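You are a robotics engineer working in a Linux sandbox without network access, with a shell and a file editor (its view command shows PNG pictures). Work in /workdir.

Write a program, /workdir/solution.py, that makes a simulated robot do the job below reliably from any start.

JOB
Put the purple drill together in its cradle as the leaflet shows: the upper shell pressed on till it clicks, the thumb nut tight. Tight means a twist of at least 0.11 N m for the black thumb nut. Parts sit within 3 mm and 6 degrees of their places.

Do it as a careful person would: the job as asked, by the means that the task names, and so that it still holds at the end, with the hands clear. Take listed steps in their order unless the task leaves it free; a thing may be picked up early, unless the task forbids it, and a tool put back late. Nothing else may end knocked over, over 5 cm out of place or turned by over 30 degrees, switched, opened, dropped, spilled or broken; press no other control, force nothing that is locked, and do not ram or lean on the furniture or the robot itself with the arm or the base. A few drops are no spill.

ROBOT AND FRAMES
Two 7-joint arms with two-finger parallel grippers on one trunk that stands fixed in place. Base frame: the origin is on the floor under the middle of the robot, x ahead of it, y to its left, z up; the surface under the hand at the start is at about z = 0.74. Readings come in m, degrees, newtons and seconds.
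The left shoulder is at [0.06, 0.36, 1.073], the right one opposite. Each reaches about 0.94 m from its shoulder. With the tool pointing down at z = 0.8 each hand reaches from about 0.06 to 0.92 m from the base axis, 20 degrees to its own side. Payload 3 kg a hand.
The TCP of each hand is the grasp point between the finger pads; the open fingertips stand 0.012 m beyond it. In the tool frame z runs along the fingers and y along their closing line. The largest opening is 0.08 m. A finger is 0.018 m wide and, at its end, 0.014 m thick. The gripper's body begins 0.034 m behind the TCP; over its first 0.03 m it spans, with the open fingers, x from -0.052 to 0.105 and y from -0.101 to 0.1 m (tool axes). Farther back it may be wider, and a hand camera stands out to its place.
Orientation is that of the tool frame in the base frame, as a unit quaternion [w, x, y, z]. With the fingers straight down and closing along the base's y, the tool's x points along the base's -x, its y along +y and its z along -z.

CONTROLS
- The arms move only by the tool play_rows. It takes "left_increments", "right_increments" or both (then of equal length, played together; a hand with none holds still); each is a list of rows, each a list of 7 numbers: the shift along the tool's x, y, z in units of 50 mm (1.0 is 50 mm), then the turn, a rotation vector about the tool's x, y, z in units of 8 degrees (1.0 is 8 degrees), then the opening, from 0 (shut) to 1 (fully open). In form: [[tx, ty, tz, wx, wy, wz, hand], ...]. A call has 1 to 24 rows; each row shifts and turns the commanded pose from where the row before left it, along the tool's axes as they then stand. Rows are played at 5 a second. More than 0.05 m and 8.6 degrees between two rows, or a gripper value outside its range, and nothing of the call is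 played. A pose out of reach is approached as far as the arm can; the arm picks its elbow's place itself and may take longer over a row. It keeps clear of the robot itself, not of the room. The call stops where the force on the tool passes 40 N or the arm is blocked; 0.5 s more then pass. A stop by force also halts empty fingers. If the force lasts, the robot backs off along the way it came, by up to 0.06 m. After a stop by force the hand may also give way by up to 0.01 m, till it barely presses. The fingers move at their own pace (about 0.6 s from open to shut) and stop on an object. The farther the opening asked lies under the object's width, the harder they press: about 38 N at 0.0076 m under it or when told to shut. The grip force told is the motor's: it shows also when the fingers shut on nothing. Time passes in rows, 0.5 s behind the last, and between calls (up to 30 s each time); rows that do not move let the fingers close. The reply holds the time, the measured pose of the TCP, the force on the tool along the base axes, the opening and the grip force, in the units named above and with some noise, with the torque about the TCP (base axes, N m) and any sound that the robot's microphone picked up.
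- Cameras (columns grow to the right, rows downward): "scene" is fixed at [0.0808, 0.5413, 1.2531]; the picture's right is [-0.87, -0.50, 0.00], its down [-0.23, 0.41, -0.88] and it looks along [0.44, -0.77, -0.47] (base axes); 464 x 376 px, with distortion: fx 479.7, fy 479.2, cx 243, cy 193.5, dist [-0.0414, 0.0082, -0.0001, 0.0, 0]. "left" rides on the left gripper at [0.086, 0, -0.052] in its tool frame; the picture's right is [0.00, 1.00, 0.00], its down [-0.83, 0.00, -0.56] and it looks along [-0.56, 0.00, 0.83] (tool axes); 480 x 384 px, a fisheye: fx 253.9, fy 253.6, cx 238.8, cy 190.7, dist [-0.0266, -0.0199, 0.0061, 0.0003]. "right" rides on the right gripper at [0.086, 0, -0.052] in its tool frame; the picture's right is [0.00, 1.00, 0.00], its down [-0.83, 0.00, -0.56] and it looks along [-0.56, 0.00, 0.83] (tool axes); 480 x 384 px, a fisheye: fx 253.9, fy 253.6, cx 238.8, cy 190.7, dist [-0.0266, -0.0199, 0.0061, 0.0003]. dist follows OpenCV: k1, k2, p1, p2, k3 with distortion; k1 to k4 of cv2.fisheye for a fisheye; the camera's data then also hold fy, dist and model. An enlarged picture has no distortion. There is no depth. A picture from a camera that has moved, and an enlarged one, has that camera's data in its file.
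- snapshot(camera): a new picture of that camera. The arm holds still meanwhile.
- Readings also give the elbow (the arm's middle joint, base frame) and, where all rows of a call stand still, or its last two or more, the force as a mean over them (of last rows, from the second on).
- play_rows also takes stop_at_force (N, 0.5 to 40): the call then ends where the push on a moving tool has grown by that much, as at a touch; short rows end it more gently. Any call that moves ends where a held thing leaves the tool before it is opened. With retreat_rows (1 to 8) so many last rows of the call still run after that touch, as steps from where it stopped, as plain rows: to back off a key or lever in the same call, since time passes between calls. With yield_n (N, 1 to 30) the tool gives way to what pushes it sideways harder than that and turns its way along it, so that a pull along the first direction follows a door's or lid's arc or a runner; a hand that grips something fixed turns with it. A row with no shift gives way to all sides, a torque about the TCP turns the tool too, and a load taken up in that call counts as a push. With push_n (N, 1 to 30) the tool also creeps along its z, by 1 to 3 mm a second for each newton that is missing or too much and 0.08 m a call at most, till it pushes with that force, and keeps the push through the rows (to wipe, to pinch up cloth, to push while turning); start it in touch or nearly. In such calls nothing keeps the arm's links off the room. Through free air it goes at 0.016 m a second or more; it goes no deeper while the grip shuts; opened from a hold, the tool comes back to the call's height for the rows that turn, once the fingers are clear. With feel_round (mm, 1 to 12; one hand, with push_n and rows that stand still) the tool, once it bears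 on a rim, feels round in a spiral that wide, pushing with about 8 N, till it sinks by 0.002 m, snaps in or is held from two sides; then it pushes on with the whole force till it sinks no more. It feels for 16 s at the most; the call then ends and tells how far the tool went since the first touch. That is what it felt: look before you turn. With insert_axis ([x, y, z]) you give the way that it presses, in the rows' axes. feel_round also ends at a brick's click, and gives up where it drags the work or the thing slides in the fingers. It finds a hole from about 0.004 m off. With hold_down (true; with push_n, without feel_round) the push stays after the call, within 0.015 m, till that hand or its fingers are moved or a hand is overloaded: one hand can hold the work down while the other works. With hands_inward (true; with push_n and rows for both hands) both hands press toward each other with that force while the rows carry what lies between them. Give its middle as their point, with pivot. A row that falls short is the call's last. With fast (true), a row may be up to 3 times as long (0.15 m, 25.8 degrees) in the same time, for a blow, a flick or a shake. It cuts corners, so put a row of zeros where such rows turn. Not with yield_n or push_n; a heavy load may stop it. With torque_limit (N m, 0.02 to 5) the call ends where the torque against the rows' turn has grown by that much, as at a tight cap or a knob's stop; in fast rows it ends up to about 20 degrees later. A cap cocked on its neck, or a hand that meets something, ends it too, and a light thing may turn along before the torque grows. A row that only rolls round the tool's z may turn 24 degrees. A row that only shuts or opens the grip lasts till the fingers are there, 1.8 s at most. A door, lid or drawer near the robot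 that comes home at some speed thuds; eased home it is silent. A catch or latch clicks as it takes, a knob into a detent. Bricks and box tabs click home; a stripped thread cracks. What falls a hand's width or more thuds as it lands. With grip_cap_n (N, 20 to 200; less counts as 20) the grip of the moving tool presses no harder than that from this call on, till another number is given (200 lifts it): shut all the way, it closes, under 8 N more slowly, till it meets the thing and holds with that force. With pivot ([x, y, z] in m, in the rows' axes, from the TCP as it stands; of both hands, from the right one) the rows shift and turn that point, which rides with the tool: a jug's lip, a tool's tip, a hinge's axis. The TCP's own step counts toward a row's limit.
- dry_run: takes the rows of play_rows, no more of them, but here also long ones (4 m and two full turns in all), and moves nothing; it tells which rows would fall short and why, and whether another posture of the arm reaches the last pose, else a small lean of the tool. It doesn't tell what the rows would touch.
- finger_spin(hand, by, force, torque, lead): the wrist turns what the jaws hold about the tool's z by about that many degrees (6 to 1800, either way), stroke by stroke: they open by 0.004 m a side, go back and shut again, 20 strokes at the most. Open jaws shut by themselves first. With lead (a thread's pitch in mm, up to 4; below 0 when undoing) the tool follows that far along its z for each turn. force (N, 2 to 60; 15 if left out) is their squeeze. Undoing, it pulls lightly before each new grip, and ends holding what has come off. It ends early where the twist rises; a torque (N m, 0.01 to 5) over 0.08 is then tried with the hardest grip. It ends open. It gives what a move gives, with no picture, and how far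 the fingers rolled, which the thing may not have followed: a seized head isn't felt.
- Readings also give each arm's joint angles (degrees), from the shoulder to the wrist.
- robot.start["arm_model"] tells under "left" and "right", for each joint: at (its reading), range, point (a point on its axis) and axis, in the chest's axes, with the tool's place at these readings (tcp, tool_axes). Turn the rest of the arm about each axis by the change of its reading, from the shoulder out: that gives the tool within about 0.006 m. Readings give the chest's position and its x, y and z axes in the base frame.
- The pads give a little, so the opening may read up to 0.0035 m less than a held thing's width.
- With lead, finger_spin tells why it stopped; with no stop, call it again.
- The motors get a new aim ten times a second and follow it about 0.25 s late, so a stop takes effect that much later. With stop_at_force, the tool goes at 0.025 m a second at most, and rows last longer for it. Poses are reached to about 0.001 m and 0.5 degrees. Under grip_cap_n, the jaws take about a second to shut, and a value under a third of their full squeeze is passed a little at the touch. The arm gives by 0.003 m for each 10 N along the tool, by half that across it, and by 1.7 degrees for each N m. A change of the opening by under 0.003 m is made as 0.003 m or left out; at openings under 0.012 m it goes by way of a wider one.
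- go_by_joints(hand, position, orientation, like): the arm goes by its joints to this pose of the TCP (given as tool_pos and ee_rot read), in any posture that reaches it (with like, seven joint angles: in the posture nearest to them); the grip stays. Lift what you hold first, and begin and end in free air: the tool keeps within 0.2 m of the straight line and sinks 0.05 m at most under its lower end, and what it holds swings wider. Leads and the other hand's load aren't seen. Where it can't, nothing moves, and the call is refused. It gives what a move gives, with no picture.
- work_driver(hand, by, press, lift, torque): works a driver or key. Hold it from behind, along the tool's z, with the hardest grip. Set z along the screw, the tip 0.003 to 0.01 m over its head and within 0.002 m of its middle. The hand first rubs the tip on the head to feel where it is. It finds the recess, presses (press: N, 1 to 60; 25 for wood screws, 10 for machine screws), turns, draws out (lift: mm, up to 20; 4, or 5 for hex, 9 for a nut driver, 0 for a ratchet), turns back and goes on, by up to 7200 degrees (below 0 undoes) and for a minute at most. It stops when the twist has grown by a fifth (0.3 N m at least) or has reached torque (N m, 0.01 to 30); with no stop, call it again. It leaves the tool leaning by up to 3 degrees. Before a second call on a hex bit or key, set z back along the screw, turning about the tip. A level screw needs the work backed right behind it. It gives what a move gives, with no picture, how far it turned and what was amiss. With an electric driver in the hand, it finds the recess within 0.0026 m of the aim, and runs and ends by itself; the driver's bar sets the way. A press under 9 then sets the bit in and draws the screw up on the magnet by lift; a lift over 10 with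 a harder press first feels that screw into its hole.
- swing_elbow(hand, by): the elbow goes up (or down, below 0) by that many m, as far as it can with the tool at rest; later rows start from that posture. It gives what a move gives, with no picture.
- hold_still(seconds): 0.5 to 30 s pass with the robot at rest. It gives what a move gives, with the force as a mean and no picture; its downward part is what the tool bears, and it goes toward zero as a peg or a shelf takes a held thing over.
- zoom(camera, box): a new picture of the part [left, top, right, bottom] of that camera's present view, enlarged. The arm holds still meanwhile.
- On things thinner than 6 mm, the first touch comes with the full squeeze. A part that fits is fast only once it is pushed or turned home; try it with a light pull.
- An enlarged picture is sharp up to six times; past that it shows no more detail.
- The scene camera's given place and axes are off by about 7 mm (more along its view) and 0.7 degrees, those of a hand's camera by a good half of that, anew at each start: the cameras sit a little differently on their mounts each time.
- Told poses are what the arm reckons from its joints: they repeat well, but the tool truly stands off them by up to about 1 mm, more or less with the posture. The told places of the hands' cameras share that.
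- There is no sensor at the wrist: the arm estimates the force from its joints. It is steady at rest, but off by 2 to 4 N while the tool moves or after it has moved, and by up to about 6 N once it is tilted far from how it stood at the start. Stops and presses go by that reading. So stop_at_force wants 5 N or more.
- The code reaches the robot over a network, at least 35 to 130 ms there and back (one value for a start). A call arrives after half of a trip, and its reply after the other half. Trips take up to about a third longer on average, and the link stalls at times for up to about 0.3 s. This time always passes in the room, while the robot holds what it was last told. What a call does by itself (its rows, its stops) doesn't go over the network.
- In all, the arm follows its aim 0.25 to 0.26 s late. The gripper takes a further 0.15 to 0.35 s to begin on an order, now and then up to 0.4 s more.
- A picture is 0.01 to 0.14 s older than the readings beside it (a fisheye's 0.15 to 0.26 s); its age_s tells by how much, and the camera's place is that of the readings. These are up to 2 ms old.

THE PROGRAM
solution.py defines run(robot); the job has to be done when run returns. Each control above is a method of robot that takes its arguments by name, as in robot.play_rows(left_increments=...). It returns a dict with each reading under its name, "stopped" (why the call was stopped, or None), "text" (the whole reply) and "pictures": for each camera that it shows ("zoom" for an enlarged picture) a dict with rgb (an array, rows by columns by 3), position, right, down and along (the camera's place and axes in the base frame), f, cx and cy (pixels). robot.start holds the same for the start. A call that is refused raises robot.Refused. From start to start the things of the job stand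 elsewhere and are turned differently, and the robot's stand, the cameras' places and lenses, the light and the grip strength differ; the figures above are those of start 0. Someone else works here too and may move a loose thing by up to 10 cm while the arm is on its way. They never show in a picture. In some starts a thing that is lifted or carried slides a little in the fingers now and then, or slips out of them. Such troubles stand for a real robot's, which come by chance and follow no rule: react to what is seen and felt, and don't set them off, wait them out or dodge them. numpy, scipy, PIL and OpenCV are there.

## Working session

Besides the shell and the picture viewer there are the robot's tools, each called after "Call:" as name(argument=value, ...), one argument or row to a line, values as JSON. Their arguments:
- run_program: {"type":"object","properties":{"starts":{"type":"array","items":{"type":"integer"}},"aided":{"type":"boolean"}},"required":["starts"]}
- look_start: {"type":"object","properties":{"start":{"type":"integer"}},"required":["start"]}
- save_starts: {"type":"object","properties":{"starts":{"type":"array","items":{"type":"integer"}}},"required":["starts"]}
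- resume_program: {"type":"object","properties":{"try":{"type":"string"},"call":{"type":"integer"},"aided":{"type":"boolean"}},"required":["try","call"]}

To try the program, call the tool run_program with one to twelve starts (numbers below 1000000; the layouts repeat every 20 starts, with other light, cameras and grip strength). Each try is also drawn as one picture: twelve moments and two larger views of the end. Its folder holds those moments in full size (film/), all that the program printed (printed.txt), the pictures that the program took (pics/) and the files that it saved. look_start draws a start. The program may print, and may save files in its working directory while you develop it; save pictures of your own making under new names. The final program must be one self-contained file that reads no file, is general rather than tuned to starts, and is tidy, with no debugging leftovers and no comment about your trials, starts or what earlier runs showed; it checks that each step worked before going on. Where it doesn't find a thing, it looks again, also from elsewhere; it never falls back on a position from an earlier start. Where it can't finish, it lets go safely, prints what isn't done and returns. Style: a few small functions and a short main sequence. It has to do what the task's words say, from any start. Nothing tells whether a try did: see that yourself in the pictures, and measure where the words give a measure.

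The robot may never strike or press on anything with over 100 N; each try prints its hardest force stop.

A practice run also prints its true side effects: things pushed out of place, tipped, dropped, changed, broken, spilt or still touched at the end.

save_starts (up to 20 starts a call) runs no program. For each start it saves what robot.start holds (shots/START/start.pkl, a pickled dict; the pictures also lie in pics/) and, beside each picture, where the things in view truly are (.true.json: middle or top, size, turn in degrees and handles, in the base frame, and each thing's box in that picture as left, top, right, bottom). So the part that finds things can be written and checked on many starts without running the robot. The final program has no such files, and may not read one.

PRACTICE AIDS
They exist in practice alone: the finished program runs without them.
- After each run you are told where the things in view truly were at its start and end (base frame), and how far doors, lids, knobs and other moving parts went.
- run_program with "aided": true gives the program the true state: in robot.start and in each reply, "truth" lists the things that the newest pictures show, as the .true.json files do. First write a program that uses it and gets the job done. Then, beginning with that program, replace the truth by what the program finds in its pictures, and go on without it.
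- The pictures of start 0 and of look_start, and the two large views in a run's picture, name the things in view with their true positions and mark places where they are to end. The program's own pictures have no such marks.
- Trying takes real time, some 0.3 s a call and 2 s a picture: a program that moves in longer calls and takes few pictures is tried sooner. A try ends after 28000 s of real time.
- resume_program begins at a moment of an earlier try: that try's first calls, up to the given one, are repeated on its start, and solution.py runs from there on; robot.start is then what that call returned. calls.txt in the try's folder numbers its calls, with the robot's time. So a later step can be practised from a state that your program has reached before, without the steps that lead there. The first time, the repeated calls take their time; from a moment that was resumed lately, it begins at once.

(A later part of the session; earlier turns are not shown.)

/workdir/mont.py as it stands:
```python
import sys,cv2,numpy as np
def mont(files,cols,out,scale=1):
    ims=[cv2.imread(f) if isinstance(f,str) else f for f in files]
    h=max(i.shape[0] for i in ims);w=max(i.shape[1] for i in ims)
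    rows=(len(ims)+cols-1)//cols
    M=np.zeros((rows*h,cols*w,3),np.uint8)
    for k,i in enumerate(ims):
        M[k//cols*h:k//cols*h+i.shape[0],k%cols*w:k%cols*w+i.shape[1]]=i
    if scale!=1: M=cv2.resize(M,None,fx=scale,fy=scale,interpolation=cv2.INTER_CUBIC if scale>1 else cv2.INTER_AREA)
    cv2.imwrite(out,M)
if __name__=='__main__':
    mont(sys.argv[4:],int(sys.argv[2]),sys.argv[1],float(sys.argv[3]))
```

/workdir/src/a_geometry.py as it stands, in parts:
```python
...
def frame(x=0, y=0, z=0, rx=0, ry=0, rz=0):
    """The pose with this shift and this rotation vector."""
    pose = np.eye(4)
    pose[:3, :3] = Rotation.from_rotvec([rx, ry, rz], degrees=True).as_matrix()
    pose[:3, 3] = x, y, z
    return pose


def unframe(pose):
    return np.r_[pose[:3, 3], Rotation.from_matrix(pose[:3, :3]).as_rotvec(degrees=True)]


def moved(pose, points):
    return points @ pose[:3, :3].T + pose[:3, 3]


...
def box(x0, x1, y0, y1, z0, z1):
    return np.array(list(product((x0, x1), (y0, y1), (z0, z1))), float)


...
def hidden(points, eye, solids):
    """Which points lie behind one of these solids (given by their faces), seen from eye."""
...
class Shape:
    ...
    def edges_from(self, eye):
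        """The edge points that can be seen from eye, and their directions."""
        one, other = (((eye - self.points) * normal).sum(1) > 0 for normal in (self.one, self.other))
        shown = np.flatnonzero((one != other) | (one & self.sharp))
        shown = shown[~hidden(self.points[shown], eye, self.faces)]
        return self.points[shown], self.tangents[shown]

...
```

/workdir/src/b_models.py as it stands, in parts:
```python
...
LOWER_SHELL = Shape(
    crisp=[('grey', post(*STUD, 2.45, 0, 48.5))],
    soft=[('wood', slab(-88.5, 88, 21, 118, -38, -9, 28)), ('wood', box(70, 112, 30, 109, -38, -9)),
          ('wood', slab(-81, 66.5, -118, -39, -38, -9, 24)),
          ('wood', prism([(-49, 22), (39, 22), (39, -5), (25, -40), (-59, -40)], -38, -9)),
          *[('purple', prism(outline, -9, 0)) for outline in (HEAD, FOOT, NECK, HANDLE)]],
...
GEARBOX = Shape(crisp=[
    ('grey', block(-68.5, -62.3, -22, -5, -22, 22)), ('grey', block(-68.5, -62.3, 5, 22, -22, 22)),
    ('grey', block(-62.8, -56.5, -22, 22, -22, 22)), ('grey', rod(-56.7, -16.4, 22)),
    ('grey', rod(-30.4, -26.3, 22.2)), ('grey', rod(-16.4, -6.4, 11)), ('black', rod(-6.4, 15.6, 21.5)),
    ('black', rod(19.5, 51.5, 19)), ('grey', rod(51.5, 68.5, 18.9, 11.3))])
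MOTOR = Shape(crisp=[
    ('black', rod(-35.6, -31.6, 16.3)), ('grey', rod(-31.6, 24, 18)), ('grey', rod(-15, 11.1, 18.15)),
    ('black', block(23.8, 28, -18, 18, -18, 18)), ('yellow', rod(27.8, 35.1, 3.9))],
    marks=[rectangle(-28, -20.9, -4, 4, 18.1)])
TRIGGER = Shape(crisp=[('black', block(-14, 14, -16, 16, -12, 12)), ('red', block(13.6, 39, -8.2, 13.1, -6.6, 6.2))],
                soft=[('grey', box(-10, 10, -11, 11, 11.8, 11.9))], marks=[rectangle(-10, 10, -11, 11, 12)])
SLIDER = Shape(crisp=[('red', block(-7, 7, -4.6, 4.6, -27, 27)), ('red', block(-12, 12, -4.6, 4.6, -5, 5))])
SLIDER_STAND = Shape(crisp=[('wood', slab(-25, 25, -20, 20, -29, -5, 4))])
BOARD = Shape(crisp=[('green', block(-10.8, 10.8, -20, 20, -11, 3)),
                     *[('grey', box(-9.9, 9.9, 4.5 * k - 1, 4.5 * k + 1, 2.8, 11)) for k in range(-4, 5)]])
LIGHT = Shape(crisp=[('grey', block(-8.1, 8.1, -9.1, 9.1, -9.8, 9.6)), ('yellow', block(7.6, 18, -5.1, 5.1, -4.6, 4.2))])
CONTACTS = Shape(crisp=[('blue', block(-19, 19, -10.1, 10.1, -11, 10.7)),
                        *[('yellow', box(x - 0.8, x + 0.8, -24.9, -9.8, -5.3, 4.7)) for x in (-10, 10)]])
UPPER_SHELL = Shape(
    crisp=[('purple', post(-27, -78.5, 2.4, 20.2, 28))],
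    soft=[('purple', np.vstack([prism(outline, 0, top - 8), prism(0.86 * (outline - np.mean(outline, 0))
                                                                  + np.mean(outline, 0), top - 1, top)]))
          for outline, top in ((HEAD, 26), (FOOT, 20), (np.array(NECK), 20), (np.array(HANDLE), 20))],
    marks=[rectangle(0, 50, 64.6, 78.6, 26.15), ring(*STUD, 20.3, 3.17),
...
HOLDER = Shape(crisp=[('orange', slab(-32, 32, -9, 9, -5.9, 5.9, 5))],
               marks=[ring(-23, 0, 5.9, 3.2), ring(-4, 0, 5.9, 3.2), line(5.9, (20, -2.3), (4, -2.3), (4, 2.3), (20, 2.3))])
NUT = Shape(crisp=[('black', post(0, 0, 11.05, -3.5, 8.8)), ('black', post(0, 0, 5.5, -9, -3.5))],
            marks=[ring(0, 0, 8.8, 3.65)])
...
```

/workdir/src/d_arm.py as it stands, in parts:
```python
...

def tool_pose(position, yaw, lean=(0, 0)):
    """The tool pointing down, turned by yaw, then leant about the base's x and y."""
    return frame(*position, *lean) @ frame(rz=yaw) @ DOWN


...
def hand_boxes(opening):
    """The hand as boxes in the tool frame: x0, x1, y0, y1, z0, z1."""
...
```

Call:
run_program(
  starts=[13,14,15,16,17,18,19],
)

```text
start 13: the program ran to its end; ended at 40 s after 27 calls; force stops 0; side effects: none; picture: runs/010_start13/film.png
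truly, at the start (base frame, m): drill motor middle [0.759, 0.023, 0.758], turned 71.0 degrees; drill gearbox middle [0.664, -0.354, 0.762], turned -108.0 degrees; trigger switch middle [0.436, -0.106, 0.752], turned 12.0 degrees; speed control board middle [0.486, -0.371, 0.751], turned 126.0 degrees; contact block middle [0.708, -0.241, 0.751], turned 45.0 degrees; work light middle [0.732, -0.517, 0.75], turned 43.0 degrees; direction slider middle [0.529, -0.272, 0.769], turned -86.0 degrees; bit holder middle [0.575, -0.478, 0.746], turned 10.0 degrees; upper drill shell middle [0.531, 0.079, 0.755], turned -92.0 degrees; black thumb nut middle [0.762, -0.321, 0.749], turned 36.0 degrees; battery cell middle [0.592, 0.293, 0.766], turned 90.0 degrees; battery cover middle [0.705, 0.32, 0.776], turned -90.0 degrees; slider stand middle [0.529, -0.272, 0.752], turned -86.0 degrees; battery cell middle [0.538, 0.293, 0.766], turned 90.0 degrees; battery cell middle [0.592, 0.347, 0.766], turned 90.0 degrees; cell stand middle [0.565, 0.32, 0.748], turned -90.0 degrees
truly, at the end (base frame, m): drill motor middle [0.759, 0.023, 0.758], turned 71.0 degrees; drill gearbox middle [0.664, -0.354, 0.762], turned -108.0 degrees; trigger switch middle [0.436, -0.106, 0.752], turned 12.0 degrees; speed control board middle [0.486, -0.371, 0.751], turned 126.0 degrees; contact block middle [0.708, -0.241, 0.751], turned 45.0 degrees; work light middle [0.732, -0.517, 0.75], turned 43.0 degrees; direction slider middle [0.529, -0.272, 0.769], turned -86.0 degrees; bit holder middle [0.575, -0.478, 0.746], turned 10.0 degrees; upper drill shell middle [0.531, 0.079, 0.755], turned -92.0 degrees; black thumb nut middle [0.762, -0.321, 0.749], turned 36.0 degrees; lower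 drill shell middle [0.621, -0.103, 0.79], turned -90.0 degrees; purple drill leaflet middle [0.921, -0.161, 0.873], turned -88.0 degrees; battery cell middle [0.538, 0.347, 0.766], turned 90.0 degrees; battery cover middle [0.705, 0.32, 0.776], turned -90.0 degrees; battery cell middle [0.538, 0.633, 0.766], turned 90.0 degrees; battery cell middle [0.592, 0.293, 0.766], turned 90.0 degrees
left 470 330 None [0.4 0.4] 477.68127177126746 (np.float64(-180.0), np.float64(130.11634966196527))
left 770 330 None [1.  0.3] 206.32807120885036 (np.float64(-180.0), np.float64(132.36601497786035))
right 470 -510 None [0.3 0.2] 456.7538409555368 (np.float64(164.92610443595632), np.float64(140.7987467071576))
right 770 -510 None [0.3 0.4] 191.44903037797383 (np.float64(173.0816642989816), np.float64(140.45192945541277))
right 770 -230 None [0.6 0.2] 193.13650517336794 (np.float64(179.99999999999997), np.float64(123.6806035475172))
right 470 -230 None [0.5 0.2] 454.37130417778195 (np.float64(180.0), np.float64(114.60606483856515))
right 470 50 None [1.6 0.2] 282.53807664721205 (np.float64(180.00000000000003), np.float64(85.47440136576165))
right 770 50 None [1.5 0.1] 80.35478428993656 (np.float64(180.0), np.float64(102.74890872217861))

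start 14: the program ran to its end; ended at 41 s after 27 calls; force stops 0; side effects: none; picture: runs/010_start14/film.png
truly, at the start (base frame, m): drill motor middle [0.84, -0.227, 0.758], turned -169.0 degrees; drill gearbox middle [0.813, -0.339, 0.762], turned -41.0 degrees; trigger switch middle [0.52, -0.365, 0.752], turned 39.0 degrees; speed control board middle [0.533, -0.235, 0.751], turned 110.0 degrees; contact block middle [0.693, -0.205, 0.751], turned -86.0 degrees; work light middle [0.641, -0.2, 0.75], turned -59.0 degrees; direction slider middle [0.497, -0.121, 0.769], turned -96.0 degrees; bit holder middle [0.697, -0.357, 0.746], turned 19.0 degrees; upper drill shell middle [0.72, 0.176, 0.755], turned 23.0 degrees; black thumb nut middle [0.633, -0.244, 0.749], turned -178.0 degrees; slider stand middle [0.497, -0.121, 0.752], turned -96.0 degrees; battery cell middle [0.692, 0.343, 0.766], turned 90.0 degrees; battery cell middle [0.638, 0.343, 0.766], turned 90.0 degrees; lower drill shell middle [0.721, -0.053, 0.79], turned -90.0 degrees; cell stand middle [0.665, 0.37, 0.748], turned -90.0 degrees; battery cell middle [0.692, 0.397, 0.766], turned 90.0 degrees
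truly, at the end (base frame, m): drill motor middle [0.84, -0.227, 0.758], turned -169.0 degrees; drill gearbox middle [0.813, -0.339, 0.762], turned -41.0 degrees; trigger switch middle [0.52, -0.365, 0.752], turned 39.0 degrees; speed control board middle [0.533, -0.235, 0.751], turned 110.0 degrees; contact block middle [0.693, -0.205, 0.751], turned -86.0 degrees; work light middle [0.641, -0.2, 0.75], turned -59.0 degrees; direction slider middle [0.497, -0.121, 0.769], turned -96.0 degrees; bit holder middle [0.697, -0.357, 0.746], turned 19.0 degrees; upper drill shell middle [0.72, 0.176, 0.755], turned 23.0 degrees; black thumb nut middle [0.633, -0.244, 0.749], turned -178.0 degrees; lower drill shell middle [0.721, -0.053, 0.79], turned -90.0 degrees; purple drill leaflet middle [1.02, -0.089, 0.873], turned -89.0 degrees; slider stand middle [0.497, -0.121, 0.752], turned -96.0 degrees; battery cell middle [0.692, 0.343, 0.766], turned 90.0 degrees; battery cell middle [0.638, 0.343, 0.766], turned 90.0 degrees; battery cell middle [0.638, 0.397, 0.766], turned 90.0 degrees
left 470 330 None [1.  0.4] 478.03063124782307 (np.float64(-180.0), np.float64(130.09591204519012))
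left 770 330 None [0.6 0.3] 206.66712869952232 (np.float64(-180.0), np.float64(132.3559994453901))
right 470 -510 None [0.6 0.2] 457.07047910439286 (np.float64(164.9002587262259), np.float64(140.79927157878467))
right 770 -510 None [0.4 0.2] 191.7664549246358 (np.float64(173.06904555427792), np.float64(140.4521147319989))
right 770 -230 None [0.7 0. ] 193.49437640928602 (np.float64(179.99999999999997), np.float64(123.68399114564556))
right 470 -230 None [0.8 0.2] 454.7428935983534 (np.float64(180.0), np.float64(114.60440446346212))
right 470 50 None [1.  0.1] 282.84136446619294 (np.float64(180.0), np.float64(85.45703763444789))
right 770 50 None [1.3 0.1] 80.69585031693293 (np.float64(180.0), np.float64(102.74327631131922))

start 15: the program ran to its end; ended at 39 s after 27 calls; force stops 0; side effects: none; picture: runs/010_start15/film.png
truly, at the start (base frame, m): drill motor middle [0.669, -0.318, 0.758], turned 142.0 degrees; drill gearbox middle [0.773, -0.146, 0.762], turned -59.0 degrees; trigger switch middle [0.841, -0.288, 0.752], turned 130.0 degrees; speed control board middle [0.512, 0.071, 0.751], turned 42.0 degrees; contact block middle [0.796, -0.034, 0.751], turned 120.0 degrees; work light middle [0.571, -0.221, 0.75], turned 40.0 degrees; direction slider middle [0.642, -0.105, 0.769], turned -84.0 degrees; bit holder middle [0.544, -0.088, 0.746], turned -123.0 degrees; upper drill shell middle [0.669, 0.343, 0.755], turned -80.0 degrees; black thumb nut middle [0.531, -0.315, 0.749], turned -29.0 degrees; lower drill shell middle [0.67, 0.097, 0.79], turned -90.0 degrees; slider stand middle [0.642, -0.105, 0.752], turned -84.0 degrees; battery cell middle [0.588, 0.493, 0.766], turned 90.0 degrees; battery cell middle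 [0.642, 0.493, 0.766], turned 90.0 degrees; cell stand middle [0.615, 0.52, 0.748], turned -90.0 degrees; battery cell middle [0.588, 0.547, 0.766], turned 90.0 degrees
truly, at the end (base frame, m): drill motor middle [0.669, -0.318, 0.758], turned 142.0 degrees; drill gearbox middle [0.773, -0.146, 0.762], turned -59.0 degrees; trigger switch middle [0.841, -0.288, 0.752], turned 130.0 degrees; speed control board middle [0.512, 0.071, 0.751], turned 42.0 degrees; contact block middle [0.796, -0.034, 0.751], turned 120.0 degrees; work light middle [0.571, -0.221, 0.75], turned 40.0 degrees; direction slider middle [0.642, -0.105, 0.769], turned -84.0 degrees; bit holder middle [0.544, -0.088, 0.746], turned -123.0 degrees; upper drill shell middle [0.669, 0.343, 0.755], turned -80.0 degrees; black thumb nut middle [0.531, -0.315, 0.749], turned -29.0 degrees; lower drill shell middle [0.67, 0.097, 0.79], turned -90.0 degrees; purple drill leaflet middle [0.967, 0.027, 0.873], turned -87.0 degrees; slider stand middle [0.642, -0.105, 0.752], turned -84.0 degrees; battery cell middle [0.588, 0.493, 0.766], turned 90.0 degrees; battery cell middle [0.588, 0.547, 0.766], turned 90.0 degrees; cell stand middle [0.615, 0.52, 0.748], turned -90.0 degrees
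left 470 330 None [0.5 0.2] 477.8216204423012 (np.float64(-180.0), np.float64(130.08104515462134))
left 770 330 None [0.5 0.2] 206.5095923346646 (np.float64(-180.0), np.float64(132.34760638177582))
right 470 -510 None [0.3 0.1] 456.8527808685721 (np.float64(164.892444872813), np.float64(140.79899935031608))
right 770 -510 None [0.8 0.4] 191.5973421055911 (np.float64(173.0629530137062), np.float64(140.4520342392421))
right 770 -230 None [0.8 0.3] 193.36622038280962 (np.float64(180.0), np.float64(123.69416690189661))
right 470 -230 None [1.2 0.3] 454.59325361315706 (np.float64(180.0), np.float64(114.6241509520786))
right 470 50 None [1.7 0.3] 282.79601516943245 (np.float64(179.99999999999997), np.float64(85.47202825537272))
right 770 50 None [1.1 0.2] 80.62580021348879 (np.float64(180.0), np.float64(102.75356388905823))

start 16: the program ran to its end; ended at 43 s after 27 calls; force stops 0; side effects: none; picture: runs/010_start16/film.png
truly, at the start (base frame, m): drill motor middle [0.725, -0.295, 0.758], turned -153.0 degrees; drill gearbox middle [0.885, -0.329, 0.762], turned -12.0 degrees; trigger switch middle [0.493, -0.271, 0.752], turned -77.0 degrees; speed control board middle [0.838, -0.05, 0.751], turned 158.0 degrees; contact block middle [0.508, -0.035, 0.751], turned -72.0 degrees; work light middle [0.598, -0.422, 0.75], turned -47.0 degrees; direction slider middle [0.509, -0.157, 0.769], turned -71.0 degrees; bit holder middle [0.81, -0.143, 0.746], turned -100.0 degrees; upper drill shell middle [0.692, 0.221, 0.755], turned -78.0 degrees; black thumb nut middle [0.751, -0.127, 0.749], turned 93.0 degrees; slider stand middle [0.509, -0.157, 0.752], turned -71.0 degrees; battery cell middle [0.642, 0.393, 0.766], turned 90.0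 degrees; battery cell middle [0.588, 0.393, 0.766], turned 90.0 degrees; lower drill shell middle [0.671, -0.003, 0.79], turned -90.0 degrees; cell stand middle [0.615, 0.42, 0.748], turned -90.0 degrees; battery cell middle [0.642, 0.447, 0.766], turned 90.0 degrees
truly, at the end (base frame, m): drill motor middle [0.725, -0.295, 0.758], turned -153.0 degrees; drill gearbox middle [0.885, -0.329, 0.762], turned -12.0 degrees; trigger switch middle [0.493, -0.271, 0.752], turned -77.0 degrees; speed control board middle [0.838, -0.05, 0.751], turned 158.0 degrees; contact block middle [0.508, -0.035, 0.751], turned -72.0 degrees; work light middle [0.598, -0.422, 0.75], turned -47.0 degrees; direction slider middle [0.509, -0.157, 0.769], turned -71.0 degrees; bit holder middle [0.81, -0.143, 0.746], turned -100.0 degrees; upper drill shell middle [0.692, 0.221, 0.755], turned -78.0 degrees; black thumb nut middle [0.751, -0.127, 0.749], turned 93.0 degrees; lower drill shell middle [0.671, -0.003, 0.79], turned -90.0 degrees; purple drill leaflet middle [0.974, -0.04, 0.873], turned -90.0 degrees; battery cell middle [0.588, 0.447, 0.766], turned 90.0 degrees; battery cell middle [0.588, 0.393, 0.766], turned 90.0 degrees; slider stand middle [0.509, -0.157, 0.752], turned -71.0 degrees; cell stand middle [0.615, 0.42, 0.748], turned -90.0 degrees
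left 470 330 None [0.6 0.2] 477.98899505401687 (np.float64(-180.0), np.float64(130.09451588542476))
left 770 330 None [0.5 0.2] 206.70609153219937 (np.float64(-180.0), np.float64(132.35559296685926))
right 470 -510 None [0.7 0.4] 457.0372695977094 (np.float64(164.89574670324848), np.float64(140.79947098433865))
right 770 -510 None [1.6 0.3] 191.80523365140266 (np.float64(173.06741284552982), np.float64(140.45218120279162))
right 770 -230 None [1.1 0.1] 193.53242693949994 (np.float64(180.0), np.float64(123.68229395484565))
right 470 -230 None [0.7 0.1] 454.7053380479107 (np.float64(179.99999999999997), np.float64(114.5990502710905))
right 470 50 None [0.8 0.1] 282.8197295192862 (np.float64(180.0), np.float64(85.4489459685247))
right 770 50 None [1.9 0.1] 80.72755102061797 (np.float64(180.0), np.float64(102.73929520859349))

start 17: the program ran to its end; ended at 38 s after 27 calls; force stops 0; side effects: none; picture: runs/010_start17/film.png
truly, at the start (base frame, m): drill motor middle [0.486, -0.381, 0.758], turned 165.0 degrees; drill gearbox middle [0.719, -0.334, 0.762], turned -118.0 degrees; trigger switch middle [0.647, -0.449, 0.752], turned -148.0 degrees; speed control board middle [0.798, -0.166, 0.751], turned 142.0 degrees; contact block middle [0.517, -0.03, 0.751], turned 94.0 degrees; work light middle [0.695, -0.227, 0.75], turned -125.0 degrees; direction slider middle [0.638, -0.186, 0.769], turned -98.0 degrees; bit holder middle [0.611, -0.269, 0.746], turned 90.0 degrees; upper drill shell middle [0.644, 0.17, 0.755], turned -138.0 degrees; black thumb nut middle [0.617, -0.333, 0.749], turned 109.0 degrees; lower drill shell middle [0.671, -0.053, 0.79], turned -90.0 degrees; battery cell middle [0.588, 0.343, 0.766], turned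 90.0 degrees; battery cell middle [0.642, 0.343, 0.766], turned 90.0 degrees; slider stand middle [0.638, -0.186, 0.752], turned -98.0 degrees; cell stand middle [0.615, 0.37, 0.748], turned -90.0 degrees; battery cell middle [0.588, 0.397, 0.766], turned 90.0 degrees
truly, at the end (base frame, m): drill motor middle [0.486, -0.381, 0.758], turned 165.0 degrees; drill gearbox middle [0.719, -0.334, 0.762], turned -118.0 degrees; trigger switch middle [0.647, -0.449, 0.752], turned -148.0 degrees; speed control board middle [0.798, -0.166, 0.751], turned 142.0 degrees; contact block middle [0.517, -0.03, 0.751], turned 94.0 degrees; work light middle [0.695, -0.227, 0.75], turned -125.0 degrees; direction slider middle [0.638, -0.186, 0.769], turned -98.0 degrees; bit holder middle [0.611, -0.269, 0.746], turned 90.0 degrees; upper drill shell middle [0.644, 0.17, 0.755], turned -138.0 degrees; black thumb nut middle [0.617, -0.333, 0.749], turned 109.0 degrees; lower drill shell middle [0.671, -0.053, 0.79], turned -90.0 degrees; purple drill leaflet middle [0.978, -0.035, 0.873], turned -90.0 degrees; slider stand middle [0.638, -0.186, 0.752], turned -98.0 degrees; battery cell middle [0.588, 0.397, 0.766], turned 90.0 degrees; battery cell middle [0.588, 0.343, 0.766], turned 90.0 degrees; battery cell middle [0.642, 0.343, 0.766], turned 90.0 degrees
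left 470 330 None [0.3 0.3] 477.6910731375486 (np.float64(-180.0), np.float64(130.09870198770926))
left 770 330 None [0.9 0.3] 206.39043263776682 (np.float64(-180.0), np.float64(132.35681202794785))
right 470 -510 None [0.8 0.2] 456.74773366808745 (np.float64(164.90927695005269), np.float64(140.79887304871465))
right 770 -510 None [0.7 0.3] 191.4955636186403 (np.float64(173.07230965115633), np.float64(140.451981847823))
right 770 -230 None [1.2 0.4] 193.22353541186908 (np.float64(180.00000000000003), np.float64(123.68738402053941))
right 470 -230 None [0.6 0.2] 454.4263412749718 (np.float64(179.99999999999997), np.float64(114.61510478005175))
right 470 50 None [1.8 0.2] 282.63077388012897 (np.float64(179.99999999999997), np.float64(85.47321512093811))
right 770 50 None [0.9 0.4] 80.46658779019856 (np.float64(180.00000000000003), np.float64(102.7512358877841))

start 18: the program ran to its end; ended at 40 s after 27 calls; force stops 0; side effects: none; picture: runs/010_start18/film.png
truly, at the start (base frame, m): drill motor middle [0.505, 0.034, 0.758], turned -46.0 degrees; drill gearbox middle [0.765, -0.36, 0.762], turned 45.0 degrees; trigger switch middle [0.716, -0.174, 0.752], turned -173.0 degrees; speed control board middle [0.822, 0.064, 0.751], turned 80.0 degrees; contact block middle [0.58, -0.254, 0.751], turned 168.0 degrees; work light middle [0.806, 0.017, 0.75], turned 105.0 degrees; direction slider middle [0.583, -0.078, 0.769], turned -86.0 degrees; bit holder middle [0.622, -0.409, 0.746], turned 67.0 degrees; upper drill shell middle [0.657, 0.26, 0.755], turned 142.0 degrees; black thumb nut middle [0.467, -0.114, 0.749], turned 156.0 degrees; slider stand middle [0.583, -0.078, 0.752], turned -86.0 degrees; lower drill shell middle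 [0.671, 0.047, 0.79], turned -90.0 degrees; battery cell middle [0.642, 0.443, 0.766], turned 90.0 degrees; battery cell middle [0.588, 0.443, 0.766], turned 90.0 degrees; battery cover middle [0.755, 0.47, 0.776], turned -90.0 degrees; purple drill leaflet middle [0.977, 0.02, 0.873], turned -89.0 degrees
truly, at the end (base frame, m): drill motor middle [0.505, 0.034, 0.758], turned -46.0 degrees; drill gearbox middle [0.765, -0.36, 0.762], turned 45.0 degrees; trigger switch middle [0.716, -0.174, 0.752], turned -173.0 degrees; speed control board middle [0.822, 0.064, 0.751], turned 80.0 degrees; contact block middle [0.58, -0.254, 0.751], turned 168.0 degrees; work light middle [0.806, 0.017, 0.75], turned 105.0 degrees; direction slider middle [0.583, -0.078, 0.769], turned -86.0 degrees; bit holder middle [0.622, -0.409, 0.746], turned 67.0 degrees; upper drill shell middle [0.657, 0.26, 0.755], turned 142.0 degrees; black thumb nut middle [0.467, -0.114, 0.749], turned 156.0 degrees; lower drill shell middle [0.671, 0.047, 0.79], turned -90.0 degrees; purple drill leaflet middle [0.977, 0.02, 0.873], turned -89.0 degrees; slider stand middle [0.583, -0.078, 0.752], turned -86.0 degrees; battery cell middle [0.588, 0.497, 0.766], turned 90.0 degrees; battery cell middle [0.588, 0.443, 0.766], turned 90.0 degrees; cell stand middle [0.615, 0.47, 0.748], turned -90.0 degrees
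left 470 330 None [0.4 0.2] 477.75147069039053 (np.float64(-180.0), np.float64(130.09870198770926))
left 770 330 None [1.3 0.3] 206.41884167794956 (np.float64(-180.0), np.float64(132.35681202794785))
right 470 -510 None [0.4 0.1] 456.8033286561027 (np.float64(164.90927695005269), np.float64(140.79887304871465))
right 770 -510 None [0.5 0.1] 191.52319597169992 (np.float64(173.07230965115633), np.float64(140.451981847823))
right 770 -230 None [0.8 0.3] 193.2513684196731 (np.float64(180.00000000000003), np.float64(123.68738402053941))
right 470 -230 None [0.7 0.1] 454.48229181718176 (np.float64(179.99999999999997), np.float64(114.61510478005175))
right 470 50 None [1.1 0.1] 282.6670497399672 (np.float64(179.99999999999997), np.float64(85.47321512093811))
right 770 50 None [0.3 0.3] 80.49029344851544 (np.float64(180.00000000000003), np.float64(102.7512358877841))

start 19: the program ran to its end; ended at 40 s after 27 calls; force stops 0; side effects: none; picture: runs/010_start19/film.png
truly, at the start (base frame, m): drill motor middle [0.429, -0.273, 0.758], turned 106.0 degrees; drill gearbox middle [0.866, -0.05, 0.762], turned 86.0 degrees; trigger switch middle [0.681, -0.266, 0.752], turned 133.0 degrees; speed control board middle [0.743, -0.343, 0.751], turned -129.0 degrees; contact block middle [0.473, -0.142, 0.751], turned -179.0 degrees; work light middle [0.577, 0.015, 0.75], turned -116.0 degrees; direction slider middle [0.509, -0.058, 0.769], turned -112.0 degrees; bit holder middle [0.833, -0.226, 0.746], turned 128.0 degrees; upper drill shell middle [0.635, 0.215, 0.755], turned 142.0 degrees; black thumb nut middle [0.667, -0.132, 0.749], turned 179.0 degrees; lower drill shell middle [0.721, -0.003, 0.79], turned -90.0 degrees; slider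 stand middle [0.509, -0.058, 0.752], turned -112.0 degrees; battery cell middle [0.692, 0.393, 0.766], turned 90.0 degrees; battery cell middle [0.638, 0.393, 0.766], turned 90.0 degrees; cell stand middle [0.665, 0.42, 0.748], turned -90.0 degrees; battery cover middle [0.805, 0.42, 0.776], turned -90.0 degrees
truly, at the end (base frame, m): drill motor middle [0.429, -0.273, 0.758], turned 106.0 degrees; drill gearbox middle [0.866, -0.05, 0.762], turned 86.0 degrees; trigger switch middle [0.681, -0.266, 0.752], turned 133.0 degrees; speed control board middle [0.743, -0.343, 0.751], turned -129.0 degrees; contact block middle [0.473, -0.142, 0.751], turned -179.0 degrees; work light middle [0.577, 0.015, 0.75], turned -116.0 degrees; direction slider middle [0.509, -0.058, 0.769], turned -112.0 degrees; bit holder middle [0.833, -0.226, 0.746], turned 128.0 degrees; upper drill shell middle [0.635, 0.215, 0.755], turned 142.0 degrees; black thumb nut middle [0.667, -0.132, 0.749], turned 179.0 degrees; lower drill shell middle [0.721, -0.003, 0.79], turned -90.0 degrees; slider stand middle [0.509, -0.058, 0.752], turned -112.0 degrees; purple drill leaflet middle [1.031, -0.064, 0.873], turned -90.0 degrees; battery cell middle [0.638, 0.447, 0.766], turned 90.0 degrees; battery cell middle [0.638, 0.393, 0.766], turned 90.0 degrees
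left 470 330 None [0.5 0.3] 477.979261037383 (np.float64(-180.0), np.float64(130.11217967844647))
left 770 330 None [1.2 0.4] 206.64373025243947 (np.float64(-180.0), np.float64(132.36480033625486))
right 470 -510 None [0.4 0.3] 457.0434347107334 (np.float64(164.91258689870992), np.float64(140.7993445178932))
right 770 -510 None [0.2 0.2] 191.75870681530637 (np.float64(173.07677179868753), np.float64(140.45212877103484))
right 770 -230 None [0.3 0.2] 193.44538518498882 (np.float64(179.99999999999997), np.float64(123.67551137542694))
right 470 -230 None [0.3 0.2] 454.6503267733572 (np.float64(180.0), np.float64(114.590009049385))
right 470 50 None [1.7 0.2] 282.7270397043781 (np.float64(180.0), np.float64(85.45013899056374))
right 770 50 None [1.  0.2] 80.61573488454974 (np.float64(180.00000000000003), np.float64(102.73696941839069))
```

```bash
cd /workdir && cat > mkdata.py <<'EOF'
import pickle,json,glob,numpy as np
data={}
for s in range(20):
    d=[x for x in glob.glob(f'runs/0*_start{s}') if x[5:8] in ('008','009','010')][0]
    out=pickle.load(open(d+'/log.pkl','rb'))
    T={}
    for f in glob.glob(f'shots/{s}/pics/000_*.true.json'):
        j=json.load(open(f)); j=j if isinstance(j,list) else j.get('things',j)
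        for t in j: T[t['name']]=t
    data[s]=(out,T)
    print(s,sorted(set(['drill motor','drill gearbox','trigger switch','speed control board','contact block','work light','direction slider','bit holder','upper drill shell','black thumb nut','lower drill shell','slider stand','purple drill leaflet'])-set(T)),end='; ')
pickle.dump(data,open('tmp/survey.pkl','wb'))
from mont import mont
mont([data[s][0][4][1]['rgb'][:,:,::-1].copy() for s in range(20)],5,'tmp/a.png',.8)
EOF
python3 mkdata.py
```

```text
0 ['purple drill leaflet']; 1 []; 2 ['purple drill leaflet']; 3 ['purple drill leaflet', 'slider stand']; 4 ['purple drill leaflet']; 5 ['purple drill leaflet']; 6 ['purple drill leaflet']; 7 ['purple drill leaflet']; 8 ['purple drill leaflet']; 9 ['purple drill leaflet']; 10 ['purple drill leaflet']; 11 ['purple drill leaflet']; 12 ['purple drill leaflet']; 13 ['lower drill shell', 'purple drill leaflet']; 14 ['purple drill leaflet']; 15 ['purple drill leaflet']; 16 ['purple drill leaflet']; 17 ['purple drill leaflet']; 18 []; 19 ['purple drill leaflet']; 
```

View /workdir/tmp/a.png

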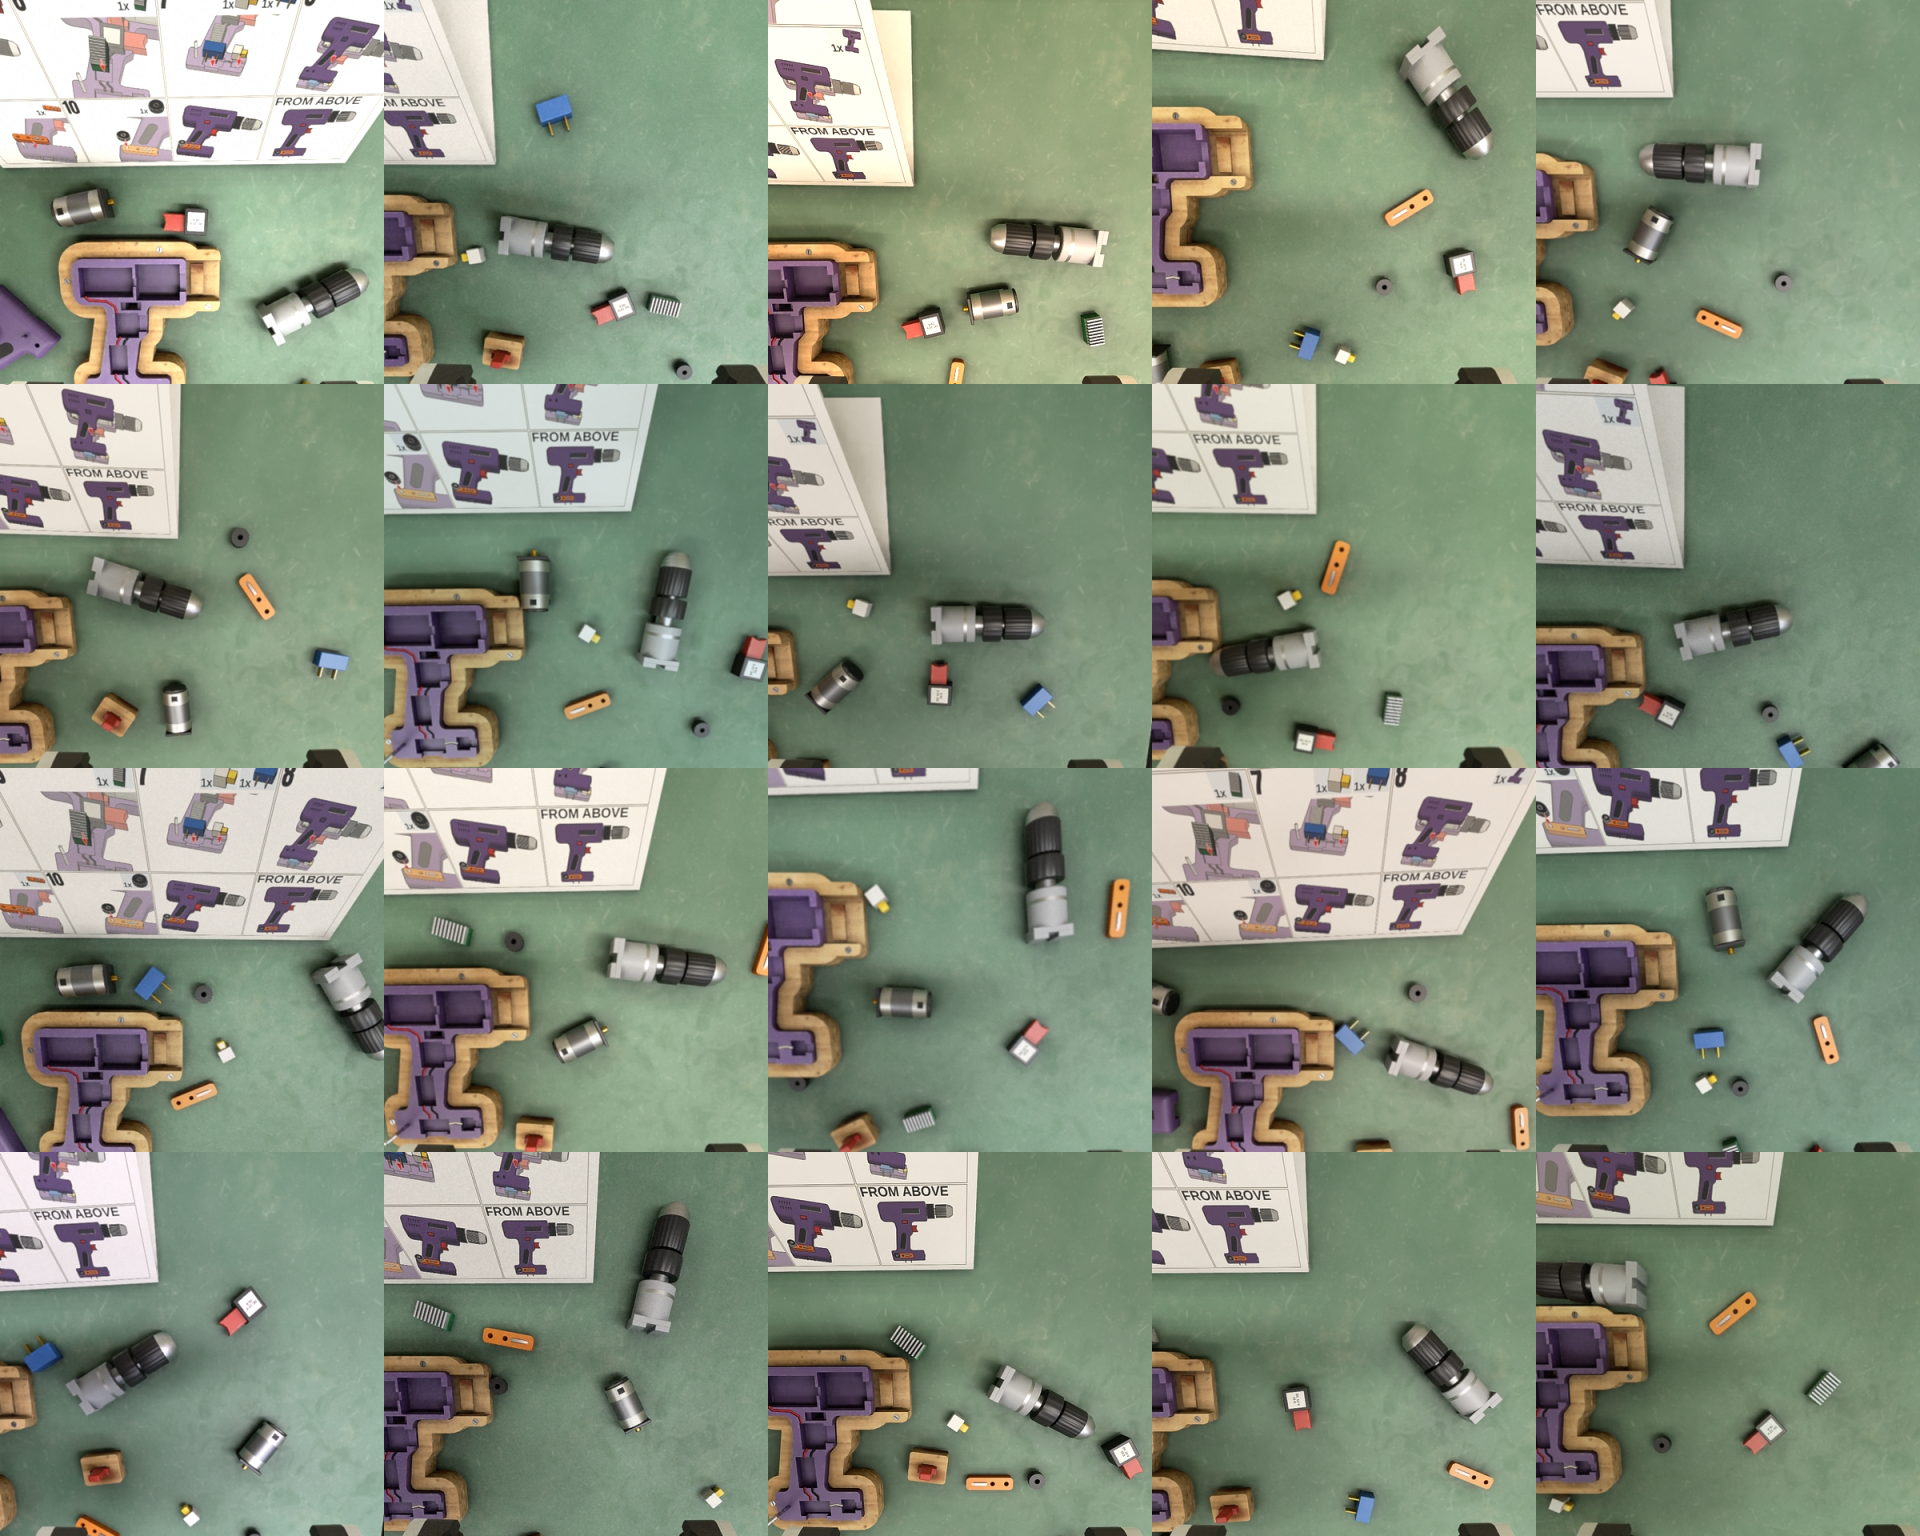

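```bash
cd /workdir && cat > src/c_vision.py <<'EOF'


# ---------------------------------------------------------------- pictures

def camera_pose(picture):
    axes = np.array([picture[key] for key in ('right', 'down', 'along')]).T
    return frame(*1000 * np.array(picture['position']), *Rotation.from_matrix(axes).as_rotvec(degrees=True))


def sample(image, pixels):
    pixels = pixels.astype(np.float32)
    return cv2.remap(image, pixels[..., 0], pixels[..., 1], cv2.INTER_LINEAR, borderMode=cv2.BORDER_REPLICATE)


class View:
    """An enlarged picture of a hand camera."""

    def __init__(self, arm, picture):
        self.arm, self.told = arm, camera_pose(picture)
        self.f, self.middle = picture['f'], np.array([picture['cx'], picture['cy']])
        self.image = cv2.GaussianBlur(picture['rgb'].astype(np.float32), (0, 0), 0.7)
        self.size = np.array(self.image.shape[1::-1])
        self.tool = self.told @ inv(arm.mount)
        self.fingers = [moved(self.tool, box(*limits)) for limits in hand_boxes(arm.opening)[:6]]

    @property
    def pose(self):
        return self.told @ self.arm.camera_error

    def pixels(self, points):
        seen = moved(inv(self.pose), points)
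        return seen[..., :2] / np.maximum(seen[..., 2:], 1) * self.f + self.middle

    def inside(self, pixels, margin=4):
        return ((pixels > margin) & (pixels < self.size - margin)).all(-1)


def find_edges(image, pixels, normals, width):
    """How far along its normal each pixel lies from the likeliest edge, and how clear that edge is."""
    steps = np.arange(-np.ceil(3 * width) - 2, np.ceil(3 * width) + 2.1, 0.5)
    across = pixels[:, None] + steps[:, None] * normals[:, None]
    profile = sum(sample(image, across + k * normals[:, None, ::-1] * [1, -1]) for k in (-1.5, 0, 1.5)) / 3
    slope = norm(profile[:, 3:] - profile[:, :-3], axis=2)
    before, peak, after, steps = slope[:, :-2], slope[:, 1:-1], slope[:, 2:], steps[1:-4] + 0.75
    merit = ((peak >= after) & (peak > before)) * peak ** 2 / (peak ** 2 + 300) * np.exp(-0.5 * (steps / width) ** 2)
    best = np.arange(len(pixels)), merit.argmax(1)
    bend = np.minimum(before[best] - 2 * peak[best] + after[best], -1e-6)
    return steps[best[1]] + np.clip(0.25 * (before[best] - after[best]) / bend, -0.5, 0.5), merit[best]


def edge_equations(shape, pose, view, blockers, width):
    """What the edges in a view say about a small move of the shape, and of the camera."""
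    eye = view.pose[:3, 3]
    points, tangents = shape.edges_from(moved(inv(pose), eye))
    shown = view.inside(view.pixels(moved(pose, points))) & ~hidden(moved(pose, points), eye, blockers)
    if shown.sum() < 8:
        return np.zeros((0, 12)), np.zeros(0), np.zeros(0)
    points, tangents = points[shown], tangents[shown]
    pixels = view.pixels(moved(pose, points))
    normals = (view.pixels(moved(pose, points + 0.1 * tangents)) - pixels)[:, ::-1] * [1, -1]
    normals /= norm(normals, axis=1, keepdims=True) + 1e-12
    to_camera = inv(view.pose) @ pose
    seen = moved(to_camera, points)
    scale = view.f / seen[:, 2:]
    offsets, merit = find_edges(view.image, pixels, normals, max(1.0, width * np.median(scale)))
    pull = scale * np.c_[normals, -(normals * seen[:, :2]).sum(1) / seen[:, 2]]
    own = pull @ to_camera[:3, :3]
    rows = np.c_[own, np.radians(np.cross(points, own)), -pull, -np.radians(np.cross(seen, pull))]
    return rows, offsets, merit


def fit(shape, pose, views, slack, others=(), width=2.0, calibrate=False):
    """The pose at which the shape's edges lie on those in the views, and how well they do (0 to 1).

    slack says how far the given pose may be off along and about its own axes, width how far (mm)
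    to look for an edge. With calibrate, the camera's place on the hand is corrected too.
    """
    weights = 1 / np.r_[slack, [4, 4, 4, 0.5, 0.5, 0.5] if calibrate else [1e-6] * 6]
    blockers = [[*others, *map(faces, view.fingers)] for view in views]
    total = np.zeros(12)
    for width in np.r_[np.geomspace(width, 0.3, 7), 0.25, 0.25]:
        parts = [edge_equations(shape, pose, view, hiding, width) for view, hiding in zip(views, blockers)]
        rows, offsets, merit = map(np.concatenate, zip(*parts))
        if not len(merit):
            return pose, 0.0
        trust = np.sqrt(merit) / 3
        step = np.linalg.lstsq(np.r_[rows * trust[:, None], np.diag(weights)],
                               np.r_[offsets * trust, -weights * total], rcond=None)[0]
        total += step
        pose = pose @ frame(*step[:6])
        if calibrate:
            views[0].arm.camera_error = views[0].arm.camera_error @ frame(*step[6:])
    return pose, merit.mean()


def paint(shape, pose, eye, project, size):
    """A picture of the shape in which each pixel holds the number of its colour, or -1."""
    canvas = np.full(size, -1, np.int32)
    solids = [(colour, moved(pose, solid)) for colour, solid in shape.solids]
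    for colour, solid in sorted(solids, key=lambda item: -norm(item[1].mean(0) - eye)):
        outline = cv2.convexHull(np.int32(16 * project(solid)))
        cv2.fillConvexPoly(canvas, outline, list(COLOURS).index(colour), shift=4)
    return canvas

COLOURS = dict.fromkeys(['mat','grey','black','red','blue','yellow','orange','green','purple','wood'])
EOF
cat > dev.py <<'EOF'
import glob,pickle,cv2,numpy as np,time
from mont import mont
for f in sorted(glob.glob('/workdir/src/[a-e]_*.py')): exec(compile(open(f).read(),f,'exec'))
class FakeArm:
    def __init__(s,side='right'):
        s.side=side; s.camera_error=np.eye(4); s.opening=80
        M=np.eye(4); a=np.array([-.562,0,.827]); a/=norm(a); r=np.array([0,1.,0]); M[:3,:3]=np.array([r,np.cross(a,r),a]).T; M[:3,3]=86.3,0,-52; s.mount=M
NAMES={'drill gearbox':(GEARBOX,(0,0,22)),'drill motor':(MOTOR,(0,0,18)),'trigger switch':(TRIGGER,(-14,0,12)),'direction slider':(SLIDER,(0,0,29)),'speed control board':(BOARD,(0,0,11)),'work light':(LIGHT,(-5,0,10)),'contact block':(CONTACTS,(0,7.5,11)),'upper drill shell':(UPPER_SHELL,(0,0,0)),'bit holder':(HOLDER,(0,0,6)),'black thumb nut':(NUT,(0,0,9)),'lower drill shell':(LOWER_SHELL,(0,0,38)),'slider stand':(SLIDER_STAND,(0,0,29))}
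def tpose(t):
    sh,o=NAMES[t['name']]
    return frame(1000*t['centre'][0],1000*t['centre'][1],740,rz=t['yaw'])@frame(*o)
def overlay(view,items,scale=1):
    im=np.clip(view.image,0,255).astype(np.uint8)[:,:,::-1].copy()
    if scale!=1: im=cv2.resize(im,None,fx=scale,fy=scale,interpolation=cv2.INTER_CUBIC)
    for sh,p in items:
        P,_=sh.edges_from(moved(inv(p),view.pose[:3,3]))
        for u in (view.pixels(moved(p,P))+.5)*scale-.5:
            u=np.round(u).astype(int)
            if (u>=0).all() and u[0]<im.shape[1] and u[1]<im.shape[0]: im[u[1],u[0]]=(255,255,0)
    return im
def survey(s,D=[]):
    if not D: D.append(pickle.load(open('/workdir/tmp/survey.pkl','rb')))
    out,T=D[0][s]; A={k:FakeArm(k) for k in('left','right')}
    if s==13: T['lower drill shell']=dict(name='lower drill shell',centre=[.621,-.103,.79],yaw=-90)
    return [View(A[k],p) for k,p,xy in out],{k:tpose(t) for k,t in T.items() if k in NAMES}
EOF
cat > t1.py <<'EOF'
from dev import *
S={c:[] for c in COLOURS}; ims=[]; Q={}
for s in range(20):
    V,T=survey(s)
    for v in V:
        lg=np.log(v.image+8); mat=np.median(lg[(v.image[...,1]>v.image[...,0]*1.08)],axis=0)
        it=[]
        for k,p in T.items():
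            sh=NAMES[k][0]
            if not v.inside(v.pixels(moved(p,sh.corners)),-30 if 'shell' in k else 4).all(): continue
            q,sc=fit(sh,p,[v],(4,4,.01,.01,.01,1),width=4); it.append((sh,q)); Q.setdefault(k,[]).append((sc,*unframe(inv(p)@q)[[0,1,5]]))
            c=paint(sh,q,v.pose[:3,3],v.pixels,v.image.shape[:2])
            for i,n in enumerate(COLOURS):
                m=cv2.erode((c==i).astype(np.uint8),np.ones((3,3)))>0
                if m.any():
                    x=lg[m]-mat; S[n].append((k,x[np.random.randint(len(x),size=60)]))
            if k!='direction slider':
                m=(cv2.dilate((c>=0).astype(np.uint8),np.ones((13,13)))>0)&~(cv2.dilate((c>=0).astype(np.uint8),np.ones((5,5)))>0)
                x=lg[m]-mat; S['mat'].append((k,x[np.random.randint(len(x),size=20)]))
        if s in(0,2) and len(ims)<6 and len(it)>3: ims.append(overlay(v,it,1.4))
pickle.dump(S,open('tmp/S.pkl','wb'))
for k,q in Q.items(): q=np.array(q); print(k,len(q),np.percentile(q[:,0],[0,10,50]).round(2),np.median(q[:,1:],0).round(1),q[:,1:].std(0).round(1))
mont(ims,3,'tmp/a.png',1)
EOF
time python3 t1.py
```

```text
drill gearbox 33 [0.31 0.36 0.55] [-0.5  0.   0.2] [2.5 2.8 0.5]
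speed control board 44 [0.39 0.53 0.72] [ 0.3 -0.3  0.1] [2.2 0.7 0.3]
work light 49 [0.24 0.33 0.76] [-0.5  0.3 -0. ] [2.3 2.7 0.1]
direction slider 44 [0.19 0.29 0.43] [-0.1  0.2 -0. ] [1.8 1.8 0.2]
bit holder 46 [0.2  0.35 0.78] [-0.5 -0.3  0. ] [2.5 2.  0.3]
black thumb nut 59 [0.17 0.25 0.49] [ 0.  -0.1  0. ] [1.9 2.  0. ]
slider stand 42 [0.31 0.39 0.71] [-0.   0.2 -0. ] [2.9 2.7 0.2]
drill motor 34 [0.18 0.32 0.6 ] [ 0.2 -0.4 -0.1] [2.3 2.4 0.3]
trigger switch 42 [0.27 0.47 0.68] [-1.   0.6  0.1] [2.5 2.6 0.3]
contact block 42 [0.26 0.54 0.69] [-0.9 -0.9  0. ] [2.8 3.5 0.3]
upper drill shell 30 [0.18 0.43 0.71] [ 0.5 -0.5 -0.1] [2.3 2.3 0.7]
lower drill shell 14 [0.43 0.46 0.66] [-0.4  0.7  0.2] [2.6 1.8 0.3]
real	0m22.595s
user	0m33.600s
sys	0m0.188s
```

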